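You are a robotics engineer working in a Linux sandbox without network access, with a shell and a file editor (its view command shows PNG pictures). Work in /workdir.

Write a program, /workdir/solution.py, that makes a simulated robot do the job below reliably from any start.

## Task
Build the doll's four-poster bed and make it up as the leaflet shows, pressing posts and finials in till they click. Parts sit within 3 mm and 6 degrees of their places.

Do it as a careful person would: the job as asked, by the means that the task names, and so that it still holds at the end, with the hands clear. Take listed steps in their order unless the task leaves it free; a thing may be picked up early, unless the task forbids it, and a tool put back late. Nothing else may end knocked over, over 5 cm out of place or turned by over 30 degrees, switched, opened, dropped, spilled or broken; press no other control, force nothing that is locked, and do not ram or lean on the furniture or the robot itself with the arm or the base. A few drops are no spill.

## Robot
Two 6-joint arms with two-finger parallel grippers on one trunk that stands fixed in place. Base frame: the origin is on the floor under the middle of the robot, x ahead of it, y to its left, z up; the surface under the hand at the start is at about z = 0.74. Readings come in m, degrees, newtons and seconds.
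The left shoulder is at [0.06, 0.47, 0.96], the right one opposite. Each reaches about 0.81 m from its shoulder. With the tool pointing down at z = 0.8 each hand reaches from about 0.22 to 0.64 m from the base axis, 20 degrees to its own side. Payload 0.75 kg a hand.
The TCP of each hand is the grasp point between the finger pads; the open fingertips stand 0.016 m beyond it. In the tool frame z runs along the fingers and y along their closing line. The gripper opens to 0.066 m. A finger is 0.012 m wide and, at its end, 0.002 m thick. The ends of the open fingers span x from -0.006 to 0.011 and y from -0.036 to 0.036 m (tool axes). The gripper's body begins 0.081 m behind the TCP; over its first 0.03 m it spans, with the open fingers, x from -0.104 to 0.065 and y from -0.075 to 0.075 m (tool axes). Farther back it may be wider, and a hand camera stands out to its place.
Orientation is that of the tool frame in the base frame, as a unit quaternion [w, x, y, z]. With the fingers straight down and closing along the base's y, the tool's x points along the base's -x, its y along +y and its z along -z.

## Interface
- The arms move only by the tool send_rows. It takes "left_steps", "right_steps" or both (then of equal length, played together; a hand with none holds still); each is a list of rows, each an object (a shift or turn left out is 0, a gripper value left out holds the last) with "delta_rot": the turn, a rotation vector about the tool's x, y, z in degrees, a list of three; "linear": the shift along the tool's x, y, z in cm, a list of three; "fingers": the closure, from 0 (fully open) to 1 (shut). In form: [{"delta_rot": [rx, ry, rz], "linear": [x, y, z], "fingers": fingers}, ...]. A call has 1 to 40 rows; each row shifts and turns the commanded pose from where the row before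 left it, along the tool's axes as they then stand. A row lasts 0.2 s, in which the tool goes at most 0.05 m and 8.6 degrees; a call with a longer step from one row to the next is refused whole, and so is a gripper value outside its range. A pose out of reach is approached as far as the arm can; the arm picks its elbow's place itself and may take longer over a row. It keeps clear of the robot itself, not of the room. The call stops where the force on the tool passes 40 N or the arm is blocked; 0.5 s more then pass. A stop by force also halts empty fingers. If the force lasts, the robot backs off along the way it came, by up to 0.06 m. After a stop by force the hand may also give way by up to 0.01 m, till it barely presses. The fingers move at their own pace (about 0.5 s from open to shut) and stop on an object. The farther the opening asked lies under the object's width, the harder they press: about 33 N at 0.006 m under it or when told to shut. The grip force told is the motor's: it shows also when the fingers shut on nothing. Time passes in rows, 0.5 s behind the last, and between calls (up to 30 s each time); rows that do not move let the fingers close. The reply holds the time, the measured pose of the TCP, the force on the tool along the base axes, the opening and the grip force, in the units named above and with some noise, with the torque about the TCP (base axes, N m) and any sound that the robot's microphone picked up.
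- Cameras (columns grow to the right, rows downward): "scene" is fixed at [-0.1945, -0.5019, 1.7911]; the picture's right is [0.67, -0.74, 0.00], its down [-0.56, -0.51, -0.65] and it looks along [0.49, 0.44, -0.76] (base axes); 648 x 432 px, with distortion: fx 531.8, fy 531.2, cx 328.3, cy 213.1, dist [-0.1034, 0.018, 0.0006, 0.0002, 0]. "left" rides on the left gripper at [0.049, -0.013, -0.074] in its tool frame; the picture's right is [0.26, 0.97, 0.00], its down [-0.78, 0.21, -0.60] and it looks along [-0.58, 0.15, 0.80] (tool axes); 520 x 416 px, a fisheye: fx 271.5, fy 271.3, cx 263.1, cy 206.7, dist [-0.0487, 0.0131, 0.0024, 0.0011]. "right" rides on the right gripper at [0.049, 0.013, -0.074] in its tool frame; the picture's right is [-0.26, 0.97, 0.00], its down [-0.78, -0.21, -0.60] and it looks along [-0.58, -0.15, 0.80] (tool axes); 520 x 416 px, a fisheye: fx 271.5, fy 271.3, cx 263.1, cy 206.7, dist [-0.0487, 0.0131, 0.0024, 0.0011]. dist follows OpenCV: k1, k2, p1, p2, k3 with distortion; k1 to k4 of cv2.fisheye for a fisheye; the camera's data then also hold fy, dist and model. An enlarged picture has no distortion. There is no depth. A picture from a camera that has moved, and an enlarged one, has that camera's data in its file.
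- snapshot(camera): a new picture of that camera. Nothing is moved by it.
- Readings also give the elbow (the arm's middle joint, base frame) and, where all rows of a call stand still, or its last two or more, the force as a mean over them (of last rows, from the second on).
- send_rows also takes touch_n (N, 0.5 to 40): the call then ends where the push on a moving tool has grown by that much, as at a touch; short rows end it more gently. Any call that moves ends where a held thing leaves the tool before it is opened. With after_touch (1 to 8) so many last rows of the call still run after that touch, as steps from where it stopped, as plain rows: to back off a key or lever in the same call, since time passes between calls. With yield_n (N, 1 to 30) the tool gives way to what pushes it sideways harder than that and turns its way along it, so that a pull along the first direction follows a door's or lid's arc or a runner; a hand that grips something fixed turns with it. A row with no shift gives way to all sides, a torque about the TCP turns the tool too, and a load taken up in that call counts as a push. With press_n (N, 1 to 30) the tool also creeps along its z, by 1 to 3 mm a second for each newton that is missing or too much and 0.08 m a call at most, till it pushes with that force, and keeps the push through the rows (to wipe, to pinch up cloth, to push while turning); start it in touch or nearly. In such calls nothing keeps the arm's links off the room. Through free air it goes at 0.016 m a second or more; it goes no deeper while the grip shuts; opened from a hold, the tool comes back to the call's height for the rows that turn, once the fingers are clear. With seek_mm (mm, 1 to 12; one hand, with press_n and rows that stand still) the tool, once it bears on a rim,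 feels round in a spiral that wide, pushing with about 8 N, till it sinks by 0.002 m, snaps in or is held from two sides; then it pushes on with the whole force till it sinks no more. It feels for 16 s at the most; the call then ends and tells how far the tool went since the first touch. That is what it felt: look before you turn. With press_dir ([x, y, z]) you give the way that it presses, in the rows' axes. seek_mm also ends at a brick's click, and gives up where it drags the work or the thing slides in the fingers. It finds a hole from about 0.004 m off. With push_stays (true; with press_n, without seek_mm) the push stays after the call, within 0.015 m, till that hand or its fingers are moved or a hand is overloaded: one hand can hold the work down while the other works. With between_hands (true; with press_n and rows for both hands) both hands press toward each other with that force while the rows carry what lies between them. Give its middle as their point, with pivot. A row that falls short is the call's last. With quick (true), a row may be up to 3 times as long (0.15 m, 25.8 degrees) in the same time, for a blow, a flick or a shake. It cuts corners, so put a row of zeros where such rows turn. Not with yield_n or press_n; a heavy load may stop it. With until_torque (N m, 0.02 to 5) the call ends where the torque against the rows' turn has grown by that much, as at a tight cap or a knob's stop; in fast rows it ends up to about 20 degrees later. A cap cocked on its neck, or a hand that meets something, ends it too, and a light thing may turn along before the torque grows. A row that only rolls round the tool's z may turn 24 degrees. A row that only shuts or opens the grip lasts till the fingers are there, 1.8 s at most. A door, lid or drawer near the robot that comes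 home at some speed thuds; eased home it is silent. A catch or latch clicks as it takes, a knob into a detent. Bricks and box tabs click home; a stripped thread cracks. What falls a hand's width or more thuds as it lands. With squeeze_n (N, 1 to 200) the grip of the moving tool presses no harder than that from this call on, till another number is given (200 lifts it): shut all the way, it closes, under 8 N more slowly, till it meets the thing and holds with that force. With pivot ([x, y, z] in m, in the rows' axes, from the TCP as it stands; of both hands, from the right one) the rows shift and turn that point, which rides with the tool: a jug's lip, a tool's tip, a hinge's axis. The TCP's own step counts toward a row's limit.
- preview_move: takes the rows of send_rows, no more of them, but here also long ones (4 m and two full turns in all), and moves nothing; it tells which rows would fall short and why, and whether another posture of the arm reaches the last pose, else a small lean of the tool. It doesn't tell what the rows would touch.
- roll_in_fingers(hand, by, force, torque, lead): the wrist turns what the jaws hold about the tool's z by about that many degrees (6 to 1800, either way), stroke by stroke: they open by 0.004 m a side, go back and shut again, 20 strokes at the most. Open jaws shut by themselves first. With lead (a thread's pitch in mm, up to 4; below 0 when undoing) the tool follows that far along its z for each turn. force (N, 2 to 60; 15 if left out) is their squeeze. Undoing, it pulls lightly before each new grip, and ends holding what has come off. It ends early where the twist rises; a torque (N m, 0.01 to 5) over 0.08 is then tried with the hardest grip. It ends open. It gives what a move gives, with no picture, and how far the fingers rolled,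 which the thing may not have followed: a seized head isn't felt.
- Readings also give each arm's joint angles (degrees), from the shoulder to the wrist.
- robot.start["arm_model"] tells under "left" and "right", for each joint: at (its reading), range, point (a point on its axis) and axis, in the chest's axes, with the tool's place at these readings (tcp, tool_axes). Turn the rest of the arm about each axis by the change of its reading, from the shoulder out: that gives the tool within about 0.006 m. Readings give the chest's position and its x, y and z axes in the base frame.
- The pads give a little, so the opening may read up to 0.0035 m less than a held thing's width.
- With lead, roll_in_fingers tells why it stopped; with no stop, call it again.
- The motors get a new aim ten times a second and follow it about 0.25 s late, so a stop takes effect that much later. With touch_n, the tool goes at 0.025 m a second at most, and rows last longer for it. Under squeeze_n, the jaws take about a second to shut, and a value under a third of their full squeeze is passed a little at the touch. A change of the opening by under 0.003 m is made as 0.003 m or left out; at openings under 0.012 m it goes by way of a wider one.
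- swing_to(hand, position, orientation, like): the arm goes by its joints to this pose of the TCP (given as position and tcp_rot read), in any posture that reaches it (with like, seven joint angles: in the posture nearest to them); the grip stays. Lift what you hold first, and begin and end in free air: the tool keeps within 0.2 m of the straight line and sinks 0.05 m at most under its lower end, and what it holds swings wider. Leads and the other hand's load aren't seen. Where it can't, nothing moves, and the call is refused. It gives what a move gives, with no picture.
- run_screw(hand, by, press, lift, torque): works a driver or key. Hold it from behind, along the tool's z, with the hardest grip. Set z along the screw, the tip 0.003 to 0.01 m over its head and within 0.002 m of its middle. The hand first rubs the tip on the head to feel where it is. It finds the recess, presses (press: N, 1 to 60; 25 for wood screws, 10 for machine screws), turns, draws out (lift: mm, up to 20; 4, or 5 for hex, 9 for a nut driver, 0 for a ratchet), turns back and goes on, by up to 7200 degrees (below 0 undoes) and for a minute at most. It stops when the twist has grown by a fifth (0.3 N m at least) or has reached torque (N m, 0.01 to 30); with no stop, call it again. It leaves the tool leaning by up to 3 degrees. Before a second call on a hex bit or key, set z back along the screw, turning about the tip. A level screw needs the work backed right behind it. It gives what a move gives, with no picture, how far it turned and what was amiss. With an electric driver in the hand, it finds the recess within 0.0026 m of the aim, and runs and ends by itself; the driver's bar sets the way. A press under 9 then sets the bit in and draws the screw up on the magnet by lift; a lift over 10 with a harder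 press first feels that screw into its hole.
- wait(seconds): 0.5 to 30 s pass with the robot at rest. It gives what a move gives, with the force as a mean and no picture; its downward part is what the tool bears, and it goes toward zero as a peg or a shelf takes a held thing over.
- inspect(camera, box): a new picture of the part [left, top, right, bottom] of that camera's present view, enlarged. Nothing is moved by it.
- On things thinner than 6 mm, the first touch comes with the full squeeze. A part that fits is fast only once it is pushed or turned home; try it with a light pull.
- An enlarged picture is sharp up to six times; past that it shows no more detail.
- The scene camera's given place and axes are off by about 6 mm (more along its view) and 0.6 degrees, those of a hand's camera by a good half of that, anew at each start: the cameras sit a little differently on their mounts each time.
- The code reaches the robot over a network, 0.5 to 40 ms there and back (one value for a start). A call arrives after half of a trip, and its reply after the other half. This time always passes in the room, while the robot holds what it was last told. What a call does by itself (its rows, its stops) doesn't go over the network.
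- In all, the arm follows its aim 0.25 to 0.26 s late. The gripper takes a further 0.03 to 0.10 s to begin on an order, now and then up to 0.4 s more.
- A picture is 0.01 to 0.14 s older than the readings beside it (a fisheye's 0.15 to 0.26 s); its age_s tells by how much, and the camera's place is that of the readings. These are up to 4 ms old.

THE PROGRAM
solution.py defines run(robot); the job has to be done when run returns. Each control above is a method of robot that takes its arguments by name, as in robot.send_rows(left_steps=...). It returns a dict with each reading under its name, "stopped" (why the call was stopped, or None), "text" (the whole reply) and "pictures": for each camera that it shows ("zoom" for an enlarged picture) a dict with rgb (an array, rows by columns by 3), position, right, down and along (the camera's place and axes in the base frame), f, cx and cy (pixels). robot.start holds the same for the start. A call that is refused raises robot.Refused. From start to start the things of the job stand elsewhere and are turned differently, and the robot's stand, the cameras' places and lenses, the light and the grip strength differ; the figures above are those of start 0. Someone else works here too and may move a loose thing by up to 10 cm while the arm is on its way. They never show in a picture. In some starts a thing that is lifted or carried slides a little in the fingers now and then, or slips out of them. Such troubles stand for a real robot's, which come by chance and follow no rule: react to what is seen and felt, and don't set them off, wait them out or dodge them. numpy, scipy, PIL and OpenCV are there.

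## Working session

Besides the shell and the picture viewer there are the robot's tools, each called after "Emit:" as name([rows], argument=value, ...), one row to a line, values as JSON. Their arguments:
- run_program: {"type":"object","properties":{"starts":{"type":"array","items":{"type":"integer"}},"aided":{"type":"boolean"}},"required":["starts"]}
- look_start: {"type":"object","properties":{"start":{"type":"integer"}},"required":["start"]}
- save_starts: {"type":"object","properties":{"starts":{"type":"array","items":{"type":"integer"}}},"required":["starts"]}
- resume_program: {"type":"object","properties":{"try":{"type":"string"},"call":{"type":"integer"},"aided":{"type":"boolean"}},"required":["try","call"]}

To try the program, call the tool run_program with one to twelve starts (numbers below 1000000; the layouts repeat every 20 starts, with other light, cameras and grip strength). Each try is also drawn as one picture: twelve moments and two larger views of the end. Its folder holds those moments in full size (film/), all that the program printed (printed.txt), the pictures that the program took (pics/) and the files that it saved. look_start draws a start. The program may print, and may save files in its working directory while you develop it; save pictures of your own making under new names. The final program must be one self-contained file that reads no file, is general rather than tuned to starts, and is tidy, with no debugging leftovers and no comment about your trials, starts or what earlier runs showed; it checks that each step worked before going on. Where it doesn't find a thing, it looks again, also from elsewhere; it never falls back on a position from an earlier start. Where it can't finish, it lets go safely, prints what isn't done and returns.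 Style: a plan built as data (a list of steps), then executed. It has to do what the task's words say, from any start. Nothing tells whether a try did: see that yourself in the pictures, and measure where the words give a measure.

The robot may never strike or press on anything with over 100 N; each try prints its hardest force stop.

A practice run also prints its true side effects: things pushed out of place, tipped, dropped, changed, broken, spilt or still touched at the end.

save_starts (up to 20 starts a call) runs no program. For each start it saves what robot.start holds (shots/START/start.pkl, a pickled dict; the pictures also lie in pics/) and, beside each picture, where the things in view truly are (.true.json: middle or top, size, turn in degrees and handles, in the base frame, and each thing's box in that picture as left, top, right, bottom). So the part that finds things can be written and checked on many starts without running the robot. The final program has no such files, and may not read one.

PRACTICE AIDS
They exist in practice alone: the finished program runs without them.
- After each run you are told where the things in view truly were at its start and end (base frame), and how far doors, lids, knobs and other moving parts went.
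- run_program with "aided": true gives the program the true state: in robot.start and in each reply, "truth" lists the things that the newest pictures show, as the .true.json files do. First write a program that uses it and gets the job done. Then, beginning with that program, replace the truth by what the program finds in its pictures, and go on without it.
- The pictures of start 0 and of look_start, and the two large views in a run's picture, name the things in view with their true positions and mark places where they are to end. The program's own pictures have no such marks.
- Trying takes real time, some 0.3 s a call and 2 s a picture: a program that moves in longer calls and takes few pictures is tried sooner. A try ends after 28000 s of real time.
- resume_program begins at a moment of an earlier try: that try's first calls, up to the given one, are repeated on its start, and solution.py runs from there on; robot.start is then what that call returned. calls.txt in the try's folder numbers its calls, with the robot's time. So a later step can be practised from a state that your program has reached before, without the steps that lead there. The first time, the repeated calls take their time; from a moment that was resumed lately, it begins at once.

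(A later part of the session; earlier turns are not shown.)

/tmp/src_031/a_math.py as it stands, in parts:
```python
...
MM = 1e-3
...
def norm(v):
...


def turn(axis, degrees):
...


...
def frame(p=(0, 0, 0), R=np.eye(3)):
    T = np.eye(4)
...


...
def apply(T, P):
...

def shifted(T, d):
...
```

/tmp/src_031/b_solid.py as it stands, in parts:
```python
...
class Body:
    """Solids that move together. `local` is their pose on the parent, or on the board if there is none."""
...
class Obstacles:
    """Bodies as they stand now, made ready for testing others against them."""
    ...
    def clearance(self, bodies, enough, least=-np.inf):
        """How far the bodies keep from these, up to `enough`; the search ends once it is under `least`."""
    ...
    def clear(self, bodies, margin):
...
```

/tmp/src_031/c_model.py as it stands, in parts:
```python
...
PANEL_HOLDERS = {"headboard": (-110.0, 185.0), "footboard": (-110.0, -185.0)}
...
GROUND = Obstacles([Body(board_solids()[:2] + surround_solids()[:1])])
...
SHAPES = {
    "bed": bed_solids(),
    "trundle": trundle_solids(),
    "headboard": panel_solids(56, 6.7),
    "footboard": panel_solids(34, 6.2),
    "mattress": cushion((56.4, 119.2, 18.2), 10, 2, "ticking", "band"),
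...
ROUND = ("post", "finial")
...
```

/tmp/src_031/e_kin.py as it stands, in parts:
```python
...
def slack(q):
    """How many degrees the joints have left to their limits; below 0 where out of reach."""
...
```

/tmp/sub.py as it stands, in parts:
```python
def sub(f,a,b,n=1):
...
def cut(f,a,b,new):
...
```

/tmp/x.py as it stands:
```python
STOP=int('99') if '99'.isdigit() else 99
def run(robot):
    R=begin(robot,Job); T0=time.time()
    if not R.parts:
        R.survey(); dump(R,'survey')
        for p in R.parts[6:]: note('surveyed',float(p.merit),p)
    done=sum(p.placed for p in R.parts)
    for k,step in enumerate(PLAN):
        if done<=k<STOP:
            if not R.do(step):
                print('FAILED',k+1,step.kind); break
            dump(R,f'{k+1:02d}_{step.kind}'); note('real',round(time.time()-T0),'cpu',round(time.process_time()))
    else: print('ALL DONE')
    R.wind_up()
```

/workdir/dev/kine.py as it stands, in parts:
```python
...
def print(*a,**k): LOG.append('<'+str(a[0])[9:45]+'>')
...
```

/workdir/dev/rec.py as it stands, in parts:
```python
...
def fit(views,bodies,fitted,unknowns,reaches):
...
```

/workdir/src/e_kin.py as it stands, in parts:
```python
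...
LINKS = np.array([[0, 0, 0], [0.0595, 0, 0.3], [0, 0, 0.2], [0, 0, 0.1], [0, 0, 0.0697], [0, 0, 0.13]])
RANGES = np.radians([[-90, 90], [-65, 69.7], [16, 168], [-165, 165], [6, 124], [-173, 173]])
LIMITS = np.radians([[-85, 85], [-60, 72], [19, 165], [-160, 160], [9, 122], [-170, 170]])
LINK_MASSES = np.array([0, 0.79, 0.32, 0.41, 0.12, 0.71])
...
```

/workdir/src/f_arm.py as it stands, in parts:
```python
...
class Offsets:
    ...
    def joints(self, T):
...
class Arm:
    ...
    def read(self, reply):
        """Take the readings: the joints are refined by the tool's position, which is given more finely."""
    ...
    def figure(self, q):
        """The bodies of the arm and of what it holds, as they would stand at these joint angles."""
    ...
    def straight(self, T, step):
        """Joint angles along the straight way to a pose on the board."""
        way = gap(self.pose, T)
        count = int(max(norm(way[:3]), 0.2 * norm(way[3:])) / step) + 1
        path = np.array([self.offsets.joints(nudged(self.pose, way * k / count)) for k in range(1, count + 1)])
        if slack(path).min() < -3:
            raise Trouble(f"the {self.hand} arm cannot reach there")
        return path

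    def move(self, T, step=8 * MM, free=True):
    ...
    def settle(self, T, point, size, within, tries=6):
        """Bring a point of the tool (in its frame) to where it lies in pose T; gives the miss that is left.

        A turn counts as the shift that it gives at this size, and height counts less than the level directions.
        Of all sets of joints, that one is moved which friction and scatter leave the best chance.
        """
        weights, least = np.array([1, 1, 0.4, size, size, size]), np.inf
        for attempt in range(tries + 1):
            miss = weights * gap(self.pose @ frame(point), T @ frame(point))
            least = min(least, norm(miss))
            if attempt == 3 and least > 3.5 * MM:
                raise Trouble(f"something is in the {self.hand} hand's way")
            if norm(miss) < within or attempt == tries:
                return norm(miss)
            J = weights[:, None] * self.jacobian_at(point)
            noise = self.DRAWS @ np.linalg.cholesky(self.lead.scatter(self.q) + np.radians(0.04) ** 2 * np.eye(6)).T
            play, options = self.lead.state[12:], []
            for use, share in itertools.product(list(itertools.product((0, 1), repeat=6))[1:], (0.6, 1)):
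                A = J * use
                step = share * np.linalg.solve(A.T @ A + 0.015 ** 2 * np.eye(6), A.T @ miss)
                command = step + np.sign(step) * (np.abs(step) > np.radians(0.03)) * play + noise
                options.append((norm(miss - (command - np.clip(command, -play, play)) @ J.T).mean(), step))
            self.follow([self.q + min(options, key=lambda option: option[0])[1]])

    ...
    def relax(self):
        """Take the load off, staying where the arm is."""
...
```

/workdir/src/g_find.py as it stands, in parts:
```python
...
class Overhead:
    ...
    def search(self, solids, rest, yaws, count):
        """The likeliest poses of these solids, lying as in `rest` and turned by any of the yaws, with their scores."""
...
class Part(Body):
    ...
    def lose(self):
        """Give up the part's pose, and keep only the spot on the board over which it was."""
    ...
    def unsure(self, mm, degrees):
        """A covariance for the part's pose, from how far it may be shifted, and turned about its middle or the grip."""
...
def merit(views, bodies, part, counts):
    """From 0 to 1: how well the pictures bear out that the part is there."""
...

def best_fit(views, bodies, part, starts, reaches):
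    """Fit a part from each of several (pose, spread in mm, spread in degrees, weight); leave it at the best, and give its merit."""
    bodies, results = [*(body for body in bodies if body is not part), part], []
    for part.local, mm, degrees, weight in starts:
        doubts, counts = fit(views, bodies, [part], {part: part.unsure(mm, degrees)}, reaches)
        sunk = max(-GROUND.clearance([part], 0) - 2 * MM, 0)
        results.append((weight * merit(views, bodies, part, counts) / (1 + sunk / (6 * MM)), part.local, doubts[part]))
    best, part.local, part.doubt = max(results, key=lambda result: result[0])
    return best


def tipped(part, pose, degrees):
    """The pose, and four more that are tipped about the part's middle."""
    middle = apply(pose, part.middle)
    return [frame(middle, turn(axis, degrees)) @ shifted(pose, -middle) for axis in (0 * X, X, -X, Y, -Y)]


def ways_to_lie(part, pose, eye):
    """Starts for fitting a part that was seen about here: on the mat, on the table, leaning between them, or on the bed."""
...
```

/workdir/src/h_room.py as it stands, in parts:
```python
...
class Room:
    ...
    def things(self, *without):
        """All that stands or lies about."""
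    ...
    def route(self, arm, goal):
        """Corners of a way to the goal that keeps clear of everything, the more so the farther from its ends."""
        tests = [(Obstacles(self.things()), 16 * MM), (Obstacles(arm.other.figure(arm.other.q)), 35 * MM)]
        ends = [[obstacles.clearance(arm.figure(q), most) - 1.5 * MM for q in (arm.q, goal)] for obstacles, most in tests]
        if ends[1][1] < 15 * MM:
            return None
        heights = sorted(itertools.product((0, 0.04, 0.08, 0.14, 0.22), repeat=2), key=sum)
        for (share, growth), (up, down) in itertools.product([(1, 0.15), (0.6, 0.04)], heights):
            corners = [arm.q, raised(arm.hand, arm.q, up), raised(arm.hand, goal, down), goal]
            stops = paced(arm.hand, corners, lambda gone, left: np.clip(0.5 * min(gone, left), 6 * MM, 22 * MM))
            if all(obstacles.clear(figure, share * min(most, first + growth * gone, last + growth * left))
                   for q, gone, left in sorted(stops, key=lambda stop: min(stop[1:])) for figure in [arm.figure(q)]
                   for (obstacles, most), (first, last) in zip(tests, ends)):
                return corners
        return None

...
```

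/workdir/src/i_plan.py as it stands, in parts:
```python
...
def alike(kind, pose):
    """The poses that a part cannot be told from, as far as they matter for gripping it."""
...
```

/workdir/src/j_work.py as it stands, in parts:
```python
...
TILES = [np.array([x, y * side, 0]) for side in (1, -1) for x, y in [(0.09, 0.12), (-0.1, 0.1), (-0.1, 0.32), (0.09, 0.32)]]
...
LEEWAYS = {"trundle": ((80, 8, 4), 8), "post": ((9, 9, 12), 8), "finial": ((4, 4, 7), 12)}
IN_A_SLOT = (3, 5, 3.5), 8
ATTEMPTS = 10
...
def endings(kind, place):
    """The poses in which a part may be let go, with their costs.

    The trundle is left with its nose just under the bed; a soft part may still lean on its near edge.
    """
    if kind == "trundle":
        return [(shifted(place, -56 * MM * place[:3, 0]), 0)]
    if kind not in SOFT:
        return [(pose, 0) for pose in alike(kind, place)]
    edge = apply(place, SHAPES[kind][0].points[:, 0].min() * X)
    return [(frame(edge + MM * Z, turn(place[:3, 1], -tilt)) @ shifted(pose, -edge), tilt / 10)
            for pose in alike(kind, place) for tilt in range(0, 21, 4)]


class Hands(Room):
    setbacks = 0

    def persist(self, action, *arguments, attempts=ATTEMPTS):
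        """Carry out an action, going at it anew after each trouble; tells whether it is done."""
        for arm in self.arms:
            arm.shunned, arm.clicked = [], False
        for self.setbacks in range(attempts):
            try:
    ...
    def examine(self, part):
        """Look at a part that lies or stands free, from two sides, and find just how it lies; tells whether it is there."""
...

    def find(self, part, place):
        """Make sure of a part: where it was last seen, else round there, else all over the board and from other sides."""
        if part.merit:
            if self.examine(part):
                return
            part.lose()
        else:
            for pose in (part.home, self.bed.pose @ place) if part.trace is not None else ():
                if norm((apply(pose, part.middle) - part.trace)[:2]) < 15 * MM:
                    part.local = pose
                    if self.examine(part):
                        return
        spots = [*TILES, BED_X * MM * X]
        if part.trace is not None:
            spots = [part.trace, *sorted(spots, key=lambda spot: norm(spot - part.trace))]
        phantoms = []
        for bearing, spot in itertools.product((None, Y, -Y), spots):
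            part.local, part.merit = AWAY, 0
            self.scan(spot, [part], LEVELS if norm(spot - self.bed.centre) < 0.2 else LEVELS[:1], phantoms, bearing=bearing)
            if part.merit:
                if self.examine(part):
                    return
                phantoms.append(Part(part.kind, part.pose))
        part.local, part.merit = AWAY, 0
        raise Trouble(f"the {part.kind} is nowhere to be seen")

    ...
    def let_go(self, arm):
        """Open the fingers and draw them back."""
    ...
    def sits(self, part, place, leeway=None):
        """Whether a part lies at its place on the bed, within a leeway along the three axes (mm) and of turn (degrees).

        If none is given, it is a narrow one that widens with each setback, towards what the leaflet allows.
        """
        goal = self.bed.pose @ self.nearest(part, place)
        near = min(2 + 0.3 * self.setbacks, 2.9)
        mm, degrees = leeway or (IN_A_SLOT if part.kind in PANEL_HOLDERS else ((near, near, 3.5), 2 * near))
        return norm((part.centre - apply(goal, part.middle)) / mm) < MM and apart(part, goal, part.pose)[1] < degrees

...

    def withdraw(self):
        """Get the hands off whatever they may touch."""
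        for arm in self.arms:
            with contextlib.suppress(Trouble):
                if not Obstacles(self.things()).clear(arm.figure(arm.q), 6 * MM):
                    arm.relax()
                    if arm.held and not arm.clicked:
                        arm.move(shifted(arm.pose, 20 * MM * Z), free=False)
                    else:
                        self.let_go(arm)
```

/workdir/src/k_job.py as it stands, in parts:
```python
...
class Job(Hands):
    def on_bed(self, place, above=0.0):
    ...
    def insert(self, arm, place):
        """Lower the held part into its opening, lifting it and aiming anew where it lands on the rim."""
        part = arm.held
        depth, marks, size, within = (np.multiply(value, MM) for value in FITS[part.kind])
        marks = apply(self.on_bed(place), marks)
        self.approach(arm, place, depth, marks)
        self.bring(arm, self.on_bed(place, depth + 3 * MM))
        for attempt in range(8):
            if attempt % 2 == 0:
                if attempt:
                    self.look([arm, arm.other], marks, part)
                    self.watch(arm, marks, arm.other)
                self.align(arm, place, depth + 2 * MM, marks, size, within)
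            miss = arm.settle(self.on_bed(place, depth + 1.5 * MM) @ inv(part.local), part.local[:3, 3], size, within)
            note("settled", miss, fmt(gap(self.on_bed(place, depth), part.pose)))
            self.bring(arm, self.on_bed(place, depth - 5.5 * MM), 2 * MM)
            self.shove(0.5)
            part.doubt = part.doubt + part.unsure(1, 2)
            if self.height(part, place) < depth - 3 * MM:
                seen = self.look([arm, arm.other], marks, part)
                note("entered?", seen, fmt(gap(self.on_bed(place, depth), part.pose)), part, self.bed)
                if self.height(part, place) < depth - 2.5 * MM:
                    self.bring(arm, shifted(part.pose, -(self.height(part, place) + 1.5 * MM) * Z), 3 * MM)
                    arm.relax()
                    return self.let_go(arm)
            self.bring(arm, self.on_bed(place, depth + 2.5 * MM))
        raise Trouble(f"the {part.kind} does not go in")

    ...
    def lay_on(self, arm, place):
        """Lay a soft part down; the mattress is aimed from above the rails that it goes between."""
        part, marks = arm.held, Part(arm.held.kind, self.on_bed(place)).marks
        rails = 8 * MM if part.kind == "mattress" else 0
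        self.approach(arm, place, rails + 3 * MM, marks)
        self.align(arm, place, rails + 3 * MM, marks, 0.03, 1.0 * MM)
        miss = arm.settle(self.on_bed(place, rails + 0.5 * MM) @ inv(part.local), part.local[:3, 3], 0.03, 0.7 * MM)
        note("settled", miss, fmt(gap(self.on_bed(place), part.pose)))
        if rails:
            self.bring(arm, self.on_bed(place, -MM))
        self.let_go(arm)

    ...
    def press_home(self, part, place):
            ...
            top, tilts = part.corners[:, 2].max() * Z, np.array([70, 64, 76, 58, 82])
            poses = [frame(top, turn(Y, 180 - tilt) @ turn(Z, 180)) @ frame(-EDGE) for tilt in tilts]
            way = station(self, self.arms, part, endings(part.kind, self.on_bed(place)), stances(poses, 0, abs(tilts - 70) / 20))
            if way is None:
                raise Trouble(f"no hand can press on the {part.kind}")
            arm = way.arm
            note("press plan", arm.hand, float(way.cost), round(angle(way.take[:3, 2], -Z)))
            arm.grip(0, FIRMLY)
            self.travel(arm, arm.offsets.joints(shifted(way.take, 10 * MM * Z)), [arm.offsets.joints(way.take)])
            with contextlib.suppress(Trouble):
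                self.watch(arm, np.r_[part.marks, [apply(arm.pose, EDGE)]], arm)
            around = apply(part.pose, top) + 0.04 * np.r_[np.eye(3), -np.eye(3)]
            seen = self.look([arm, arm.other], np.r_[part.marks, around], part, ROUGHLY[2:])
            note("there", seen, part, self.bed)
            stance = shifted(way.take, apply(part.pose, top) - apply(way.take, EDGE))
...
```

```bash
cd /workdir; export OMP_NUM_THREADS=1 OPENBLAS_NUM_THREADS=1; cp -r src /tmp/src_032; cat > /tmp/e6.py <<'EOF'
exec(open('/tmp/sub.py').read())
W='src/j_work.py'; J='src/k_job.py'; A='src/f_arm.py'; R='src/h_room.py'; G='src/g_find.py'
sub('src/e_kin.py','[-65, 69.7], [16, 168]','[-65, 69.7], [20, 168]')
sub('src/e_kin.py','[-60, 72], [19, 165]','[-60, 70.5], [24, 165]')
sub(A,'if slack(path).min() < -3:','if slack(path).min() < min(-3, slack(self.q) - 1):')
sub(A,'''            if attempt == 3 and least > 3.5 * MM:
''','''            if attempt == 3 and least > 3.5 * MM or norm(miss) > least + 4 * MM:
''')
sub(A,'''f"something is in the {self.hand} hand's way"''','''f"the {self.hand} hand does not get where it should"''')
sub(R,'if ends[1][1] < 15 * MM:','if ends[1][1] < 15 * MM or ends[0][0] < -5 * MM:')
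cut(W,'    def withdraw(self)',None,'''    def withdraw(self):
        """Get the hands off whatever they may touch; a part that is home or cannot be lifted is let go."""
        for arm in self.arms:
            with contextlib.suppress(Trouble):
                if not Obstacles(self.things()).clear(arm.figure(arm.q), 6 * MM):
                    arm.relax()
                    above = shifted(arm.pose, 20 * MM * Z)
                    if arm.held and not arm.clicked and slack(arm.offsets.joints(above)) > -3:
                        arm.move(above, free=False)
                    else:
                        self.let_go(arm)
''')
cut(W,'    edge = apply(place, SHAPES','class Hands','''    edge, poses = apply(place, SHAPES[kind][0].points[:, 0].min() * X), []
    for pose, tilt in itertools.product(alike(kind, place), range(0, 29 if kind == "mattress" else 21, 4)):
        lift = 2.5 + tilt / 6 if kind == "mattress" else 1
        poses.append((frame(edge + lift * MM * Z, turn(place[:3, 1], -tilt)) @ shifted(pose, -edge), tilt / 10))
    return poses


''')
sub(W,'''a soft part may still lean on its near edge.
''','''a soft part may still lean on its near edge,
    and the mattress hangs a little above the deck, as the fingers must keep over the rails.
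''')
sub(J,'rails = 8 * MM if','rails = 6 * MM if')
sub(W,'''IN_A_SLOT = (3, 5, 3.5), 8''','''# A slot, or the rails, keep these parts near enough to their places once they are down in them.
CONFINED = {"headboard": ((3, 5, 3.5), 8), "footboard": ((3, 5, 3.5), 8), "mattress": ((4.5, 4.5, 2.8), 7)}''')
sub(W,'''leeway or (IN_A_SLOT if part.kind in PANEL_HOLDERS else ((near, near, 3.5), 2 * near))''','''leeway or CONFINED.get(part.kind, ((near, near, 3.5), 2 * near))''')
cut(G,'def best_fit(','def tipped(','''def best_fit(views, bodies, part, starts, reaches):
    """Fit a part from each of several (pose, spread in mm, spread in degrees, weight); leave it at the best, and give its merit.

    It counts against a pose if the part is sunk in the ground, or hangs in the air with no hand on it.
    """
    others, results = [body for body in bodies if body is not part], []
    bodies, supports = [*others, part], Obstacles(others)
    for part.local, mm, degrees, weight in starts:
        doubts, counts = fit(views, bodies, [part], {part: part.unsure(mm, degrees)}, reaches)
        weight /= 1 + max(-GROUND.clearance([part], 0) - 2 * MM, 0) / (6 * MM)
        if not part.carried and supports.clear([Body(part.solids, shifted(part.pose, -7 * MM * Z))], -0.7 * MM):
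            weight /= 2
        results.append((weight * merit(views, bodies, part, counts), part.local, doubts[part]))
    best, part.local, part.doubt = max(results, key=lambda result: result[0])
    return best


''')
cut(W,'    def find(self','        spots = [*TILES','''    def find(self, part, place):
        """Make sure of a part: where it was last seen, else round there, else all over the board and from other sides."""
        if part.merit:
            if self.examine(part):
                return
            part.lose()
        for pose in (part.home, self.bed.pose @ place) if part.trace is not None else ():
            if norm((apply(pose, part.middle) - part.trace)[:2]) < 15 * MM:
                part.local = pose
                if self.examine(part):
                    return
''')
sub(J,'''                    arm.relax()
                    return self.let_go(arm)
''','''                    arm.relax()
                    self.let_go(arm)
                    if part.kind in ROUND:
                        part.local, part.doubt = self.on_bed(place, MM), part.unsure((1, 1, 2), 2)
                    return
''')
sub(J,'shifted(way.take, 10 * MM * Z)','shifted(way.take, 15 * MM * Z)')
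sub(J,'"""Lower the held part into its opening, lifting it and aiming anew where it lands on the rim."""','"""Lower the held part into its opening, aiming anew where it lands on the rim; a round one slides down once let go."""')
EOF
python3 /tmp/e6.py; grep -h "there 0" runs/032_*/log.txt | grep "post@\|finial@" | sed 's/.*\(post\|finial\)@\[\(.*\)\] yaw.*(true \[\(.*\)\] .*bed@.*/\1 \2 \3/' | awk '{printf "%s:%s/%s ", substr($1,1,1), $4, $7}'; echo; timeout 500 python3 dev/kine.py 13 18 38 58 33 25 30 39
```

```text
p:99.4/99 p:99.7/99 p:99.6/99 p:99.2/99 f:173.8/172 f:173.7/172 f:174.4/172 f:173.3/172 p:99.5/99 p:99.9/99 p:99.1/99 p:99.2/99 f:173.2/172 f:173.9/172 f:173.7/172 f:173.9/172 p:99./99 p:99.2/99 p:99.2/99 p:98.7/99 f:173.4/172 f:173.3/172 f:173.4/172 f:174.2/172 p:99./99 p:98.8/99 p:99.3/99 p:99.3/99 f:173.4/172 f:173.6/172 f:173.8/172 f:173.9/172 p:99.1/99 p:100./99 p:99.1/99 p:99.3/99 p:99.1/99 p:99.4/99 p:99.5/99 p:99./99 f:173.5/172 f:173.6/172 f:173.4/172 f:173.2/172 p:99.7/99 p:99.9/99 p:99.3/99 p:99.3/99 f:173.7/172 f:174.3/172 f:175.5/172 f:174.2/172 p:99./99 p:98.9/99 p:98.7/99 p:99.9/99 f:173.4/172 f:173.5/172 f:173.3/172 f:173.7/172 p:98.9/99 p:107.4/99 p:99.1/99 p:99./99 p:99.3/99 f:173.9/172 f:173.7/172 f:174.1/172 f:173.9/172 p:99.1/99 p:99.6/99 p:99.6/99 p:99.3/99 f:173.9/172 f:173.5/172 f:173.7/172 f:173.6/172 p:99.2/99 p:103.3/99 p:99./99 p:99.5/99 f:173.6/172 f:173.9/172 f:174./172 f:173.1/172 
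18 |tru r0.8(40>40) |hea l2.7(45>45) |foo r0.9(45>45) |mat l0.8(30>30) r4.5(40>47) |pil l0.3(10>10) r6.5(40>50) |qui l0.6(30>30) r4.2(30>36) |pos r0.7(50>50) pr0.3 |pos r3.6(80>16) l2.2(30>60) pl0.7 |pos r0.6(50>50) pr0.3 |pos r1.0(50>50) pl0.3 |can r2.1(40>40) |fin l0.7(0>0) r1.7(30>60) pr0.3 |fin l2.1(16>80) pl0.5 |fin r1.4(0>90) pr0.3 |fin r1.5(20>70) pl0.3 415 2893 80
13 |tru r0.5(20>20) |hea r5.4(55>55) |foo r0.5(30>30) |mat l1.3(30>30) r3.5(30>38) |pil l0.3(10>10) r3.8(40>44) |qui NUDGEl0.5 l0.8(40>40) r3.4(30>32) |pos r0.6(50>50) pr0.3 |pos r2.6(60>60) pr1.1 |pos r0.6(50>50) pr0.3 |pos r0.6(50>50) pr0.3 |can r1.7(40>40) |fin l1.2(30>30) r1.4(20>70) pr0.3 |fin l1.3(16>16) l2.5(20>70) pr0.9 |fin r1.4(0>90) pr0.2 |fin r1.8(30>60) pr0.3 419 2836 88
38 |tru r0.9(40>40) |hea l1.9(45>45) |foo r1.0(45>45) |mat l0.8(30>30) r4.7(40>47) |pil l0.3(10>10) r7.7(60>60) |qui l0.6(30>30) r4.6(30>36) |pos r0.6(50>50) pr0.3 |pos r3.4(80>16) l2.2(30>60) pl0.7 |pos r0.6(50>50) pr0.3 |pos r1.4(60>60) pl0.3 |can r2.7(40>40) |fin l0.7(0>0) r1.5(20>70) pr0.3 |fin l2.2(16>80) pl0.5 |fin r1.6(0>90) pr0.2 |fin r1.5(30>60) pl0.3 414 2872 79
58 |tru r0.7(40>40) |hea l3.1(55>55) |foo r0.8(45>45) |mat l0.9(30>30) r4.5(40>47) |pil l0.3(10>10) r5.7(60>60) |qui l0.6(30>30) r4.3(30>36) |pos r0.6(50>50) pr0.3 |pos r3.4(80>16) l2.3(30>60) pl0.7 |pos r0.6(50>50) pr0.3 |pos r0.9(50>50) pl0.3 |can r2.1(40>40) |fin l0.8(0>0) r1.5(20>70) pr0.3 |fin l2.1(16>80) pl0.5 |fin r1.4(0>90) pr0.3 |fin r1.4(20>70) pl0.3 416 2960 79
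33 |tru r0.5(20>20) |hea r7.4(65>65) |foo r0.6(30>30) |mat l1.3(30>30) r3.6(30>38) |pil l0.3(10>10) r4.0(40>44) |qui NUDGEl0.4 l0.9(40>40) r3.5(30>32) |pos r0.6(50>50) pr0.3 |pos r2.7(60>60) pr1.4 |pos r0.6(50>50) pr0.3 |pos r0.7(50>50) pr0.3 |can r1.7(40>40) |fin l1.1(0>0) r1.6(20>70) pr0.3 |fin l1.3(16>10) l2.3(20>70) pr1.2 |fin r1.4(0>90) pr0.3 |fin r1.8(30>60) pl0.3 419 2788 79
25 |tru r0.7(30>30) |hea l1.0(45>45) |foo r0.5(30>30) |mat l0.4(20>20) r3.1(30>34) |pil l0.1(0>0) r2.5(40>40) |qui l0.2(0>0) r2.4(30>30) |pos r0.6(50>50) pr0.3 |pos r1.8(60>60) pl0.3 |pos r0.6(50>50) pr0.3 |pos r0.6(50>50) pl0.3 |can r1.2(30>30) |fin l1.1(10>10) r1.3(20>70) pr0.3 |fin l1.4(20>70) pl0.3 |fin r1.3(20>70) pr0.3 |fin r1.7(30>60) pl0.3 404 2845 89
30 |tru r0.4(20>20) |hea l1.0(45>45) |foo r0.4(30>30) |mat r3.3(30>32) |pil l0.1(10>10) r2.9(40>42) |qui l3.9(40>43) |pos r0.6(50>50) pr0.3 |pos r1.7(70>70) pl0.3 |pos r0.6(50>50) pr0.3 |pos r0.6(50>50) pl0.3 |can r1.3(40>40) |fin l0.6(0>0) r1.2(20>70) pr0.3 |fin l2.1(10>80) pl0.3 |fin r2.6(23>70) pr0.3 |fin r1.4(20>70) pl0.3 377 2716 78
39 |tru r0.5(20>20) |hea l0.7(45>45) |foo r0.4(30>30) |mat l0.1(0>0) l4.1(40>46) |pil l0.1(10>10) r3.0(40>42) |qui l3.2(30>30) r2.8(30>31) |pos r0.6(50>50) pr0.3 |pos r1.8(60>60) pl0.3 |pos r0.6(50>50) pr0.3 |pos r0.6(50>50) pl0.3 |can r1.2(40>40) |fin l1.2(16>16) r1.2(20>70) pr0.3 |fin r0.8(10>10) l1.2(20>70) pl0.3 |fin r1.4(0>90) pr0.3 |fin r1.7(40>50) pl0.3 418 2904 118
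```

```bash
cd /workdir; export OMP_NUM_THREADS=1 OPENBLAS_NUM_THREADS=1; cat > /tmp/t.py <<'EOF'
import glob,re,numpy as np
for kind,goal in (('pillow',(21,44.3)),('quilt',(21,-16.3))):
    rows=[]
    for f in sorted(glob.glob('/workdir/runs/03[012]_*/log.txt')):
        a=None; w=None
        for l in open(f):
            m=re.search(r'gripped \S+ \S+ ([\d.]+)mm',l)
            if m: w=float(m.group(1))
            m=re.search(r'\] plan (\w+) (\S+) True (\d+) (\d+)',l)
            if m: p=m.groups()
            m=re.search(r'align.*'+kind+r'@\[(.*?)\] yaw\S+ tilt(\S+) \(true \[(.*?)\] (\S+) (\d+)',l)
            if m: a=float(m.group(5))
            m=re.search(r'check (\S+) \[(.*?)\].*'+kind+r'@.*?\(true \[(.*?)\] (\S+) (\d+)\) bed@\[(.*?)\]',l)
            if m and a is not None:
                t=np.array(m.group(3).split(),float); b=np.array(m.group(6).split(),float)
                rows.append((a,w,p[1],p[3],(t[:2]-b[:2]-goal).round(1),np.array(m.group(2).split(),float)[:2],m.group(4),f[19:-8])); a=None
    for r in sorted(rows,key=lambda r:r[0]): print(kind,*r)
EOF
python3 /tmp/t.py
```

```text
pillow 0.0 44.0 1.60 20 [-0.8  0.2] [-0.2  0.5] 180 tart21
pillow 0.0 44.0 1.59 20 [-0.5  0.4] [-0.5  0.5] 179 tart61
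pillow 0.0 44.0 1.65 20 [-1.2  0.5] [-1.3  0.6] 0 tart69
pillow 0.0 44.0 1.46 10 [0. 1.] [-0.1  0.7] 180 tart72
pillow 0.0 44.0 1.60 20 [0.1 0.2] [ 0.6 -0.2] 0 tart77
pillow 1.0 45.7 2.78 50 [-0.9 -0.7] [-0.6 -0. ] 180 tart13
pillow 1.0 44.0 2.44 20 [-0.3  0.1] [ 0.  -0.4] 180 tart14
pillow 1.0 44.0 1.66 20 [ 0.4 -0.4] [-0.8 -2.4] 180 tart16
pillow 1.0 45.7 2.32 40 [-0.7 -0.6] [ 0.  -0.7] 0 tart25
pillow 1.0 45.7 2.65 20 [-0.1 -0.6] [ 0.  -0.3] 180 tart7
pillow 1.0 44.0 1.69 20 [ 0.1 -0.3] [0.4 0.1] 179 tart63
pillow 1.0 45.7 2.35 40 [0.6 0.7] [0.5 0.3] 0 tart65
pillow 1.0 45.7 2.39 40 [ 0.1 -0.7] [-0.3 -0.3] 0 tart79
pillow 2.0 45.7 1.79 30 [-0.4 -0.5] [0.1 0.3] 180 tart15
pillow 5.0 45.7 2.83 42 [-0.3  0.1] [-0.1 -0.3] 0 tart70
pillow 7.0 44.0 2.70 13 [-0.1 -0.5] [-0.1 -0.4] 180 tart71
pillow 8.0 44.0 3.07 21 [-2.2  0. ] [-0.2  0.3] 180 tart4
pillow 8.0 44.0 3.33 21 [-3.4 -0.1] [-2.3 -0.6] 178 tart66
pillow 12.0 44.0 2.70 12 [1.3 0.7] [0.8 0.5] -1 tart0
pillow 15.0 44.0 3.01 21 [ 0.  -0.3] [ 0.1 -0.2] 180 tart62
pillow 16.0 44.0 3.40 23 [-1.  -2.3] [-0.  -3.1] 0 tart22
pillow 20.0 44.0 3.45 18 [-0.5  1.6] [0.1 0.3] 180 tart8
pillow 20.0 44.0 3.47 25 [ 0.7 -0.8] [ 0.3 -0.2] 0 tart66
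quilt 0.0 56.0 1.58 40 [0.3 0.5] [0.6 0.5] 180 tart16
quilt 0.0 56.0 0.89 10 [-1.  -0.4] [-0.6 -0. ] 0 tart7
quilt 1.0 56.0 2.30 40 [ 0.1 -0.5] [0.1 0.4] 180 tart22
quilt 1.0 56.0 1.37 40 [0.  0.4] [-0.2  0.4] 179 tart69
quilt 3.0 56.0 2.38 40 [-0.1  0.4] [-0.4  0.4] 180 tart62
quilt 3.0 56.0 2.37 30 [ 0.1 -0.1] [0.2 0.2] -1 tart79
quilt 4.0 56.0 3.85 40 [-0.1  0. ] [-0.3  0. ] 0 tart15
quilt 4.0 56.0 2.46 50 [-0.4 -0.2] [-0.3  0.2] 0 tart4
quilt 4.0 56.0 2.48 20 [ 0.  -0.2] [-0.4 -0.1] 180 tart63
quilt 7.0 56.0 2.62 31 [ 0.2 -0.6] [ 0.5 -0.3] 179 tart0
quilt 7.0 56.0 2.20 31 [-0.1 -0.5] [-0.3  0.6] 0 tart14
quilt 8.0 56.0 2.44 21 [0.  0.8] [-0.1  0.5] 0 tart21
quilt 8.0 56.0 2.49 21 [-0.4 -0.9] [-0.3 -0.5] 0 tart61
quilt 8.0 56.0 2.05 21 [0.  0.3] [0.2 0. ] 180 tart72
quilt 11.0 56.0 3.15 32 [-0.6 -0.4] [-0.6 -0.3] 180 tart13
quilt 11.0 56.0 4.80 32 [1.4 0.3] [ 1.5 -1. ] 0 tart8
quilt 11.0 56.0 4.94 32 [-0.3  0.9] [-0.   0.2] 180 tart66
quilt 15.0 56.0 3.94 43 [1.  0.1] [0.7 0.3] 180 tart65
quilt 15.0 56.0 3.76 43 [0.2 0.5] [-0.4  0.5] 180 tart70
quilt 15.0 56.0 1.30 40 [-0.7  0.8] [-0.4  0.3] 1 tart77
quilt 19.0 56.0 3.92 44 [0.  1.1] [0.1 0.7] 180 tart25
quilt 20.0 56.0 3.78 22 [0.1 0.4] [0.3 0.1] 179 tart71
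```

```bash
cd /workdir; ls; wc -l src/*; cat dev/b.sh dev/b5.sh; cat dev/x4.py; cat dev/x5.py; ls runs | tail -15
```

```text
__pycache__
dev
pics
runs
shots
solution.py
src
start0
    81 src/a_math.py
   139 src/b_solid.py
   117 src/c_model.py
   207 src/d_vision.py
   103 src/e_kin.py
   296 src/f_arm.py
   202 src/g_find.py
   290 src/h_room.py
   290 src/i_plan.py
   286 src/j_work.py
   225 src/k_job.py
  2236 total
#!/bin/bash
# usage: b.sh [stop step] -> dev build
cd /workdir; sed "s/__STOP__/${1:-99}/g" dev/x4.py > /tmp/x.py; dev/build.sh dev/rec.py /tmp/x.py
#!/bin/bash
cd /workdir; sed "s/__STOP__/${1:-99}/g" dev/x5.py > /tmp/x.py; dev/build.sh dev/rec.py /tmp/x.py
STOP=int('__STOP__') if '__STOP__'.isdigit() else 99
def run(robot):
    R=begin(robot,Job); T0=time.time()
    if not R.parts:
        R.survey(); dump(R,'survey')
        for p in R.parts[6:]: note('surveyed',float(p.merit),p)
    done=sum(p.placed for p in R.parts)
    for k,step in enumerate(PLAN):
        if done<=k<STOP:
            if not R.do(step):
                print('FAILED',k+1,step.kind); break
            dump(R,f'{k+1:02d}_{step.kind}'); note('real',round(time.time()-T0),'cpu',round(time.process_time()))
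    else: print('ALL DONE')
    R.wind_up()
# dev only: practise picking up again; each part is let fall once on its way
RNG=np.random.default_rng(int(time.time()))
_follow=Arm.follow
def follow(s,path,free=True):
    if s.held and len(path)>8 and not getattr(s.held,'fell',False) and __import__('sys')._getframe(3).f_code.co_name=='hover' and not DEV['R'].setbacks:
        s.held.fell=True
        if RNG.random()<DROP:
            C=np.array([apply(s.offsets.pose(q)@s.held.local,s.held.middle) for q in path]); d=norm((C-DEV['R'].bed.centre)[:,:2])
            near=np.flatnonzero(d<.13); want=RNG.uniform(d.min(),.15); k=int(np.abs(d-want).argmin())
            _follow(s,path[:k+1],free); note('LET FALL',s.held)
            s.grip(min(s.opening+.012,.066)); s.call(s.robot.wait,seconds=.5); s.grip(0)
            note('did not fall'); path=path[k:]
    _follow(s,path,free)
Arm.follow=follow
DROP=1
def run(robot):
    R=begin(robot,Job); T0=time.time()
    if not R.parts:
        R.survey(); dump(R,'survey')
    done=sum(p.placed for p in R.parts)
    for k,step in enumerate(PLAN):
        if done<=k<int('__STOP__'):
            if not R.do(step):
                print('FAILED',k+1,step.kind); note('FAILED',k+1,step.kind); dump(R,f'f{k+1:02d}'); break
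            dump(R,f'{k+1:02d}_{step.kind}'); note('real',round(time.time()-T0),'cpu',round(time.process_time()))
    else: print('ALL DONE')
    R.wind_up()
031_start4
031_start7
031_start8
032_start61
032_start62
032_start63
032_start65
032_start66
032_start69
032_start70
032_start71
032_start72
032_start77
032_start78
032_start79
```

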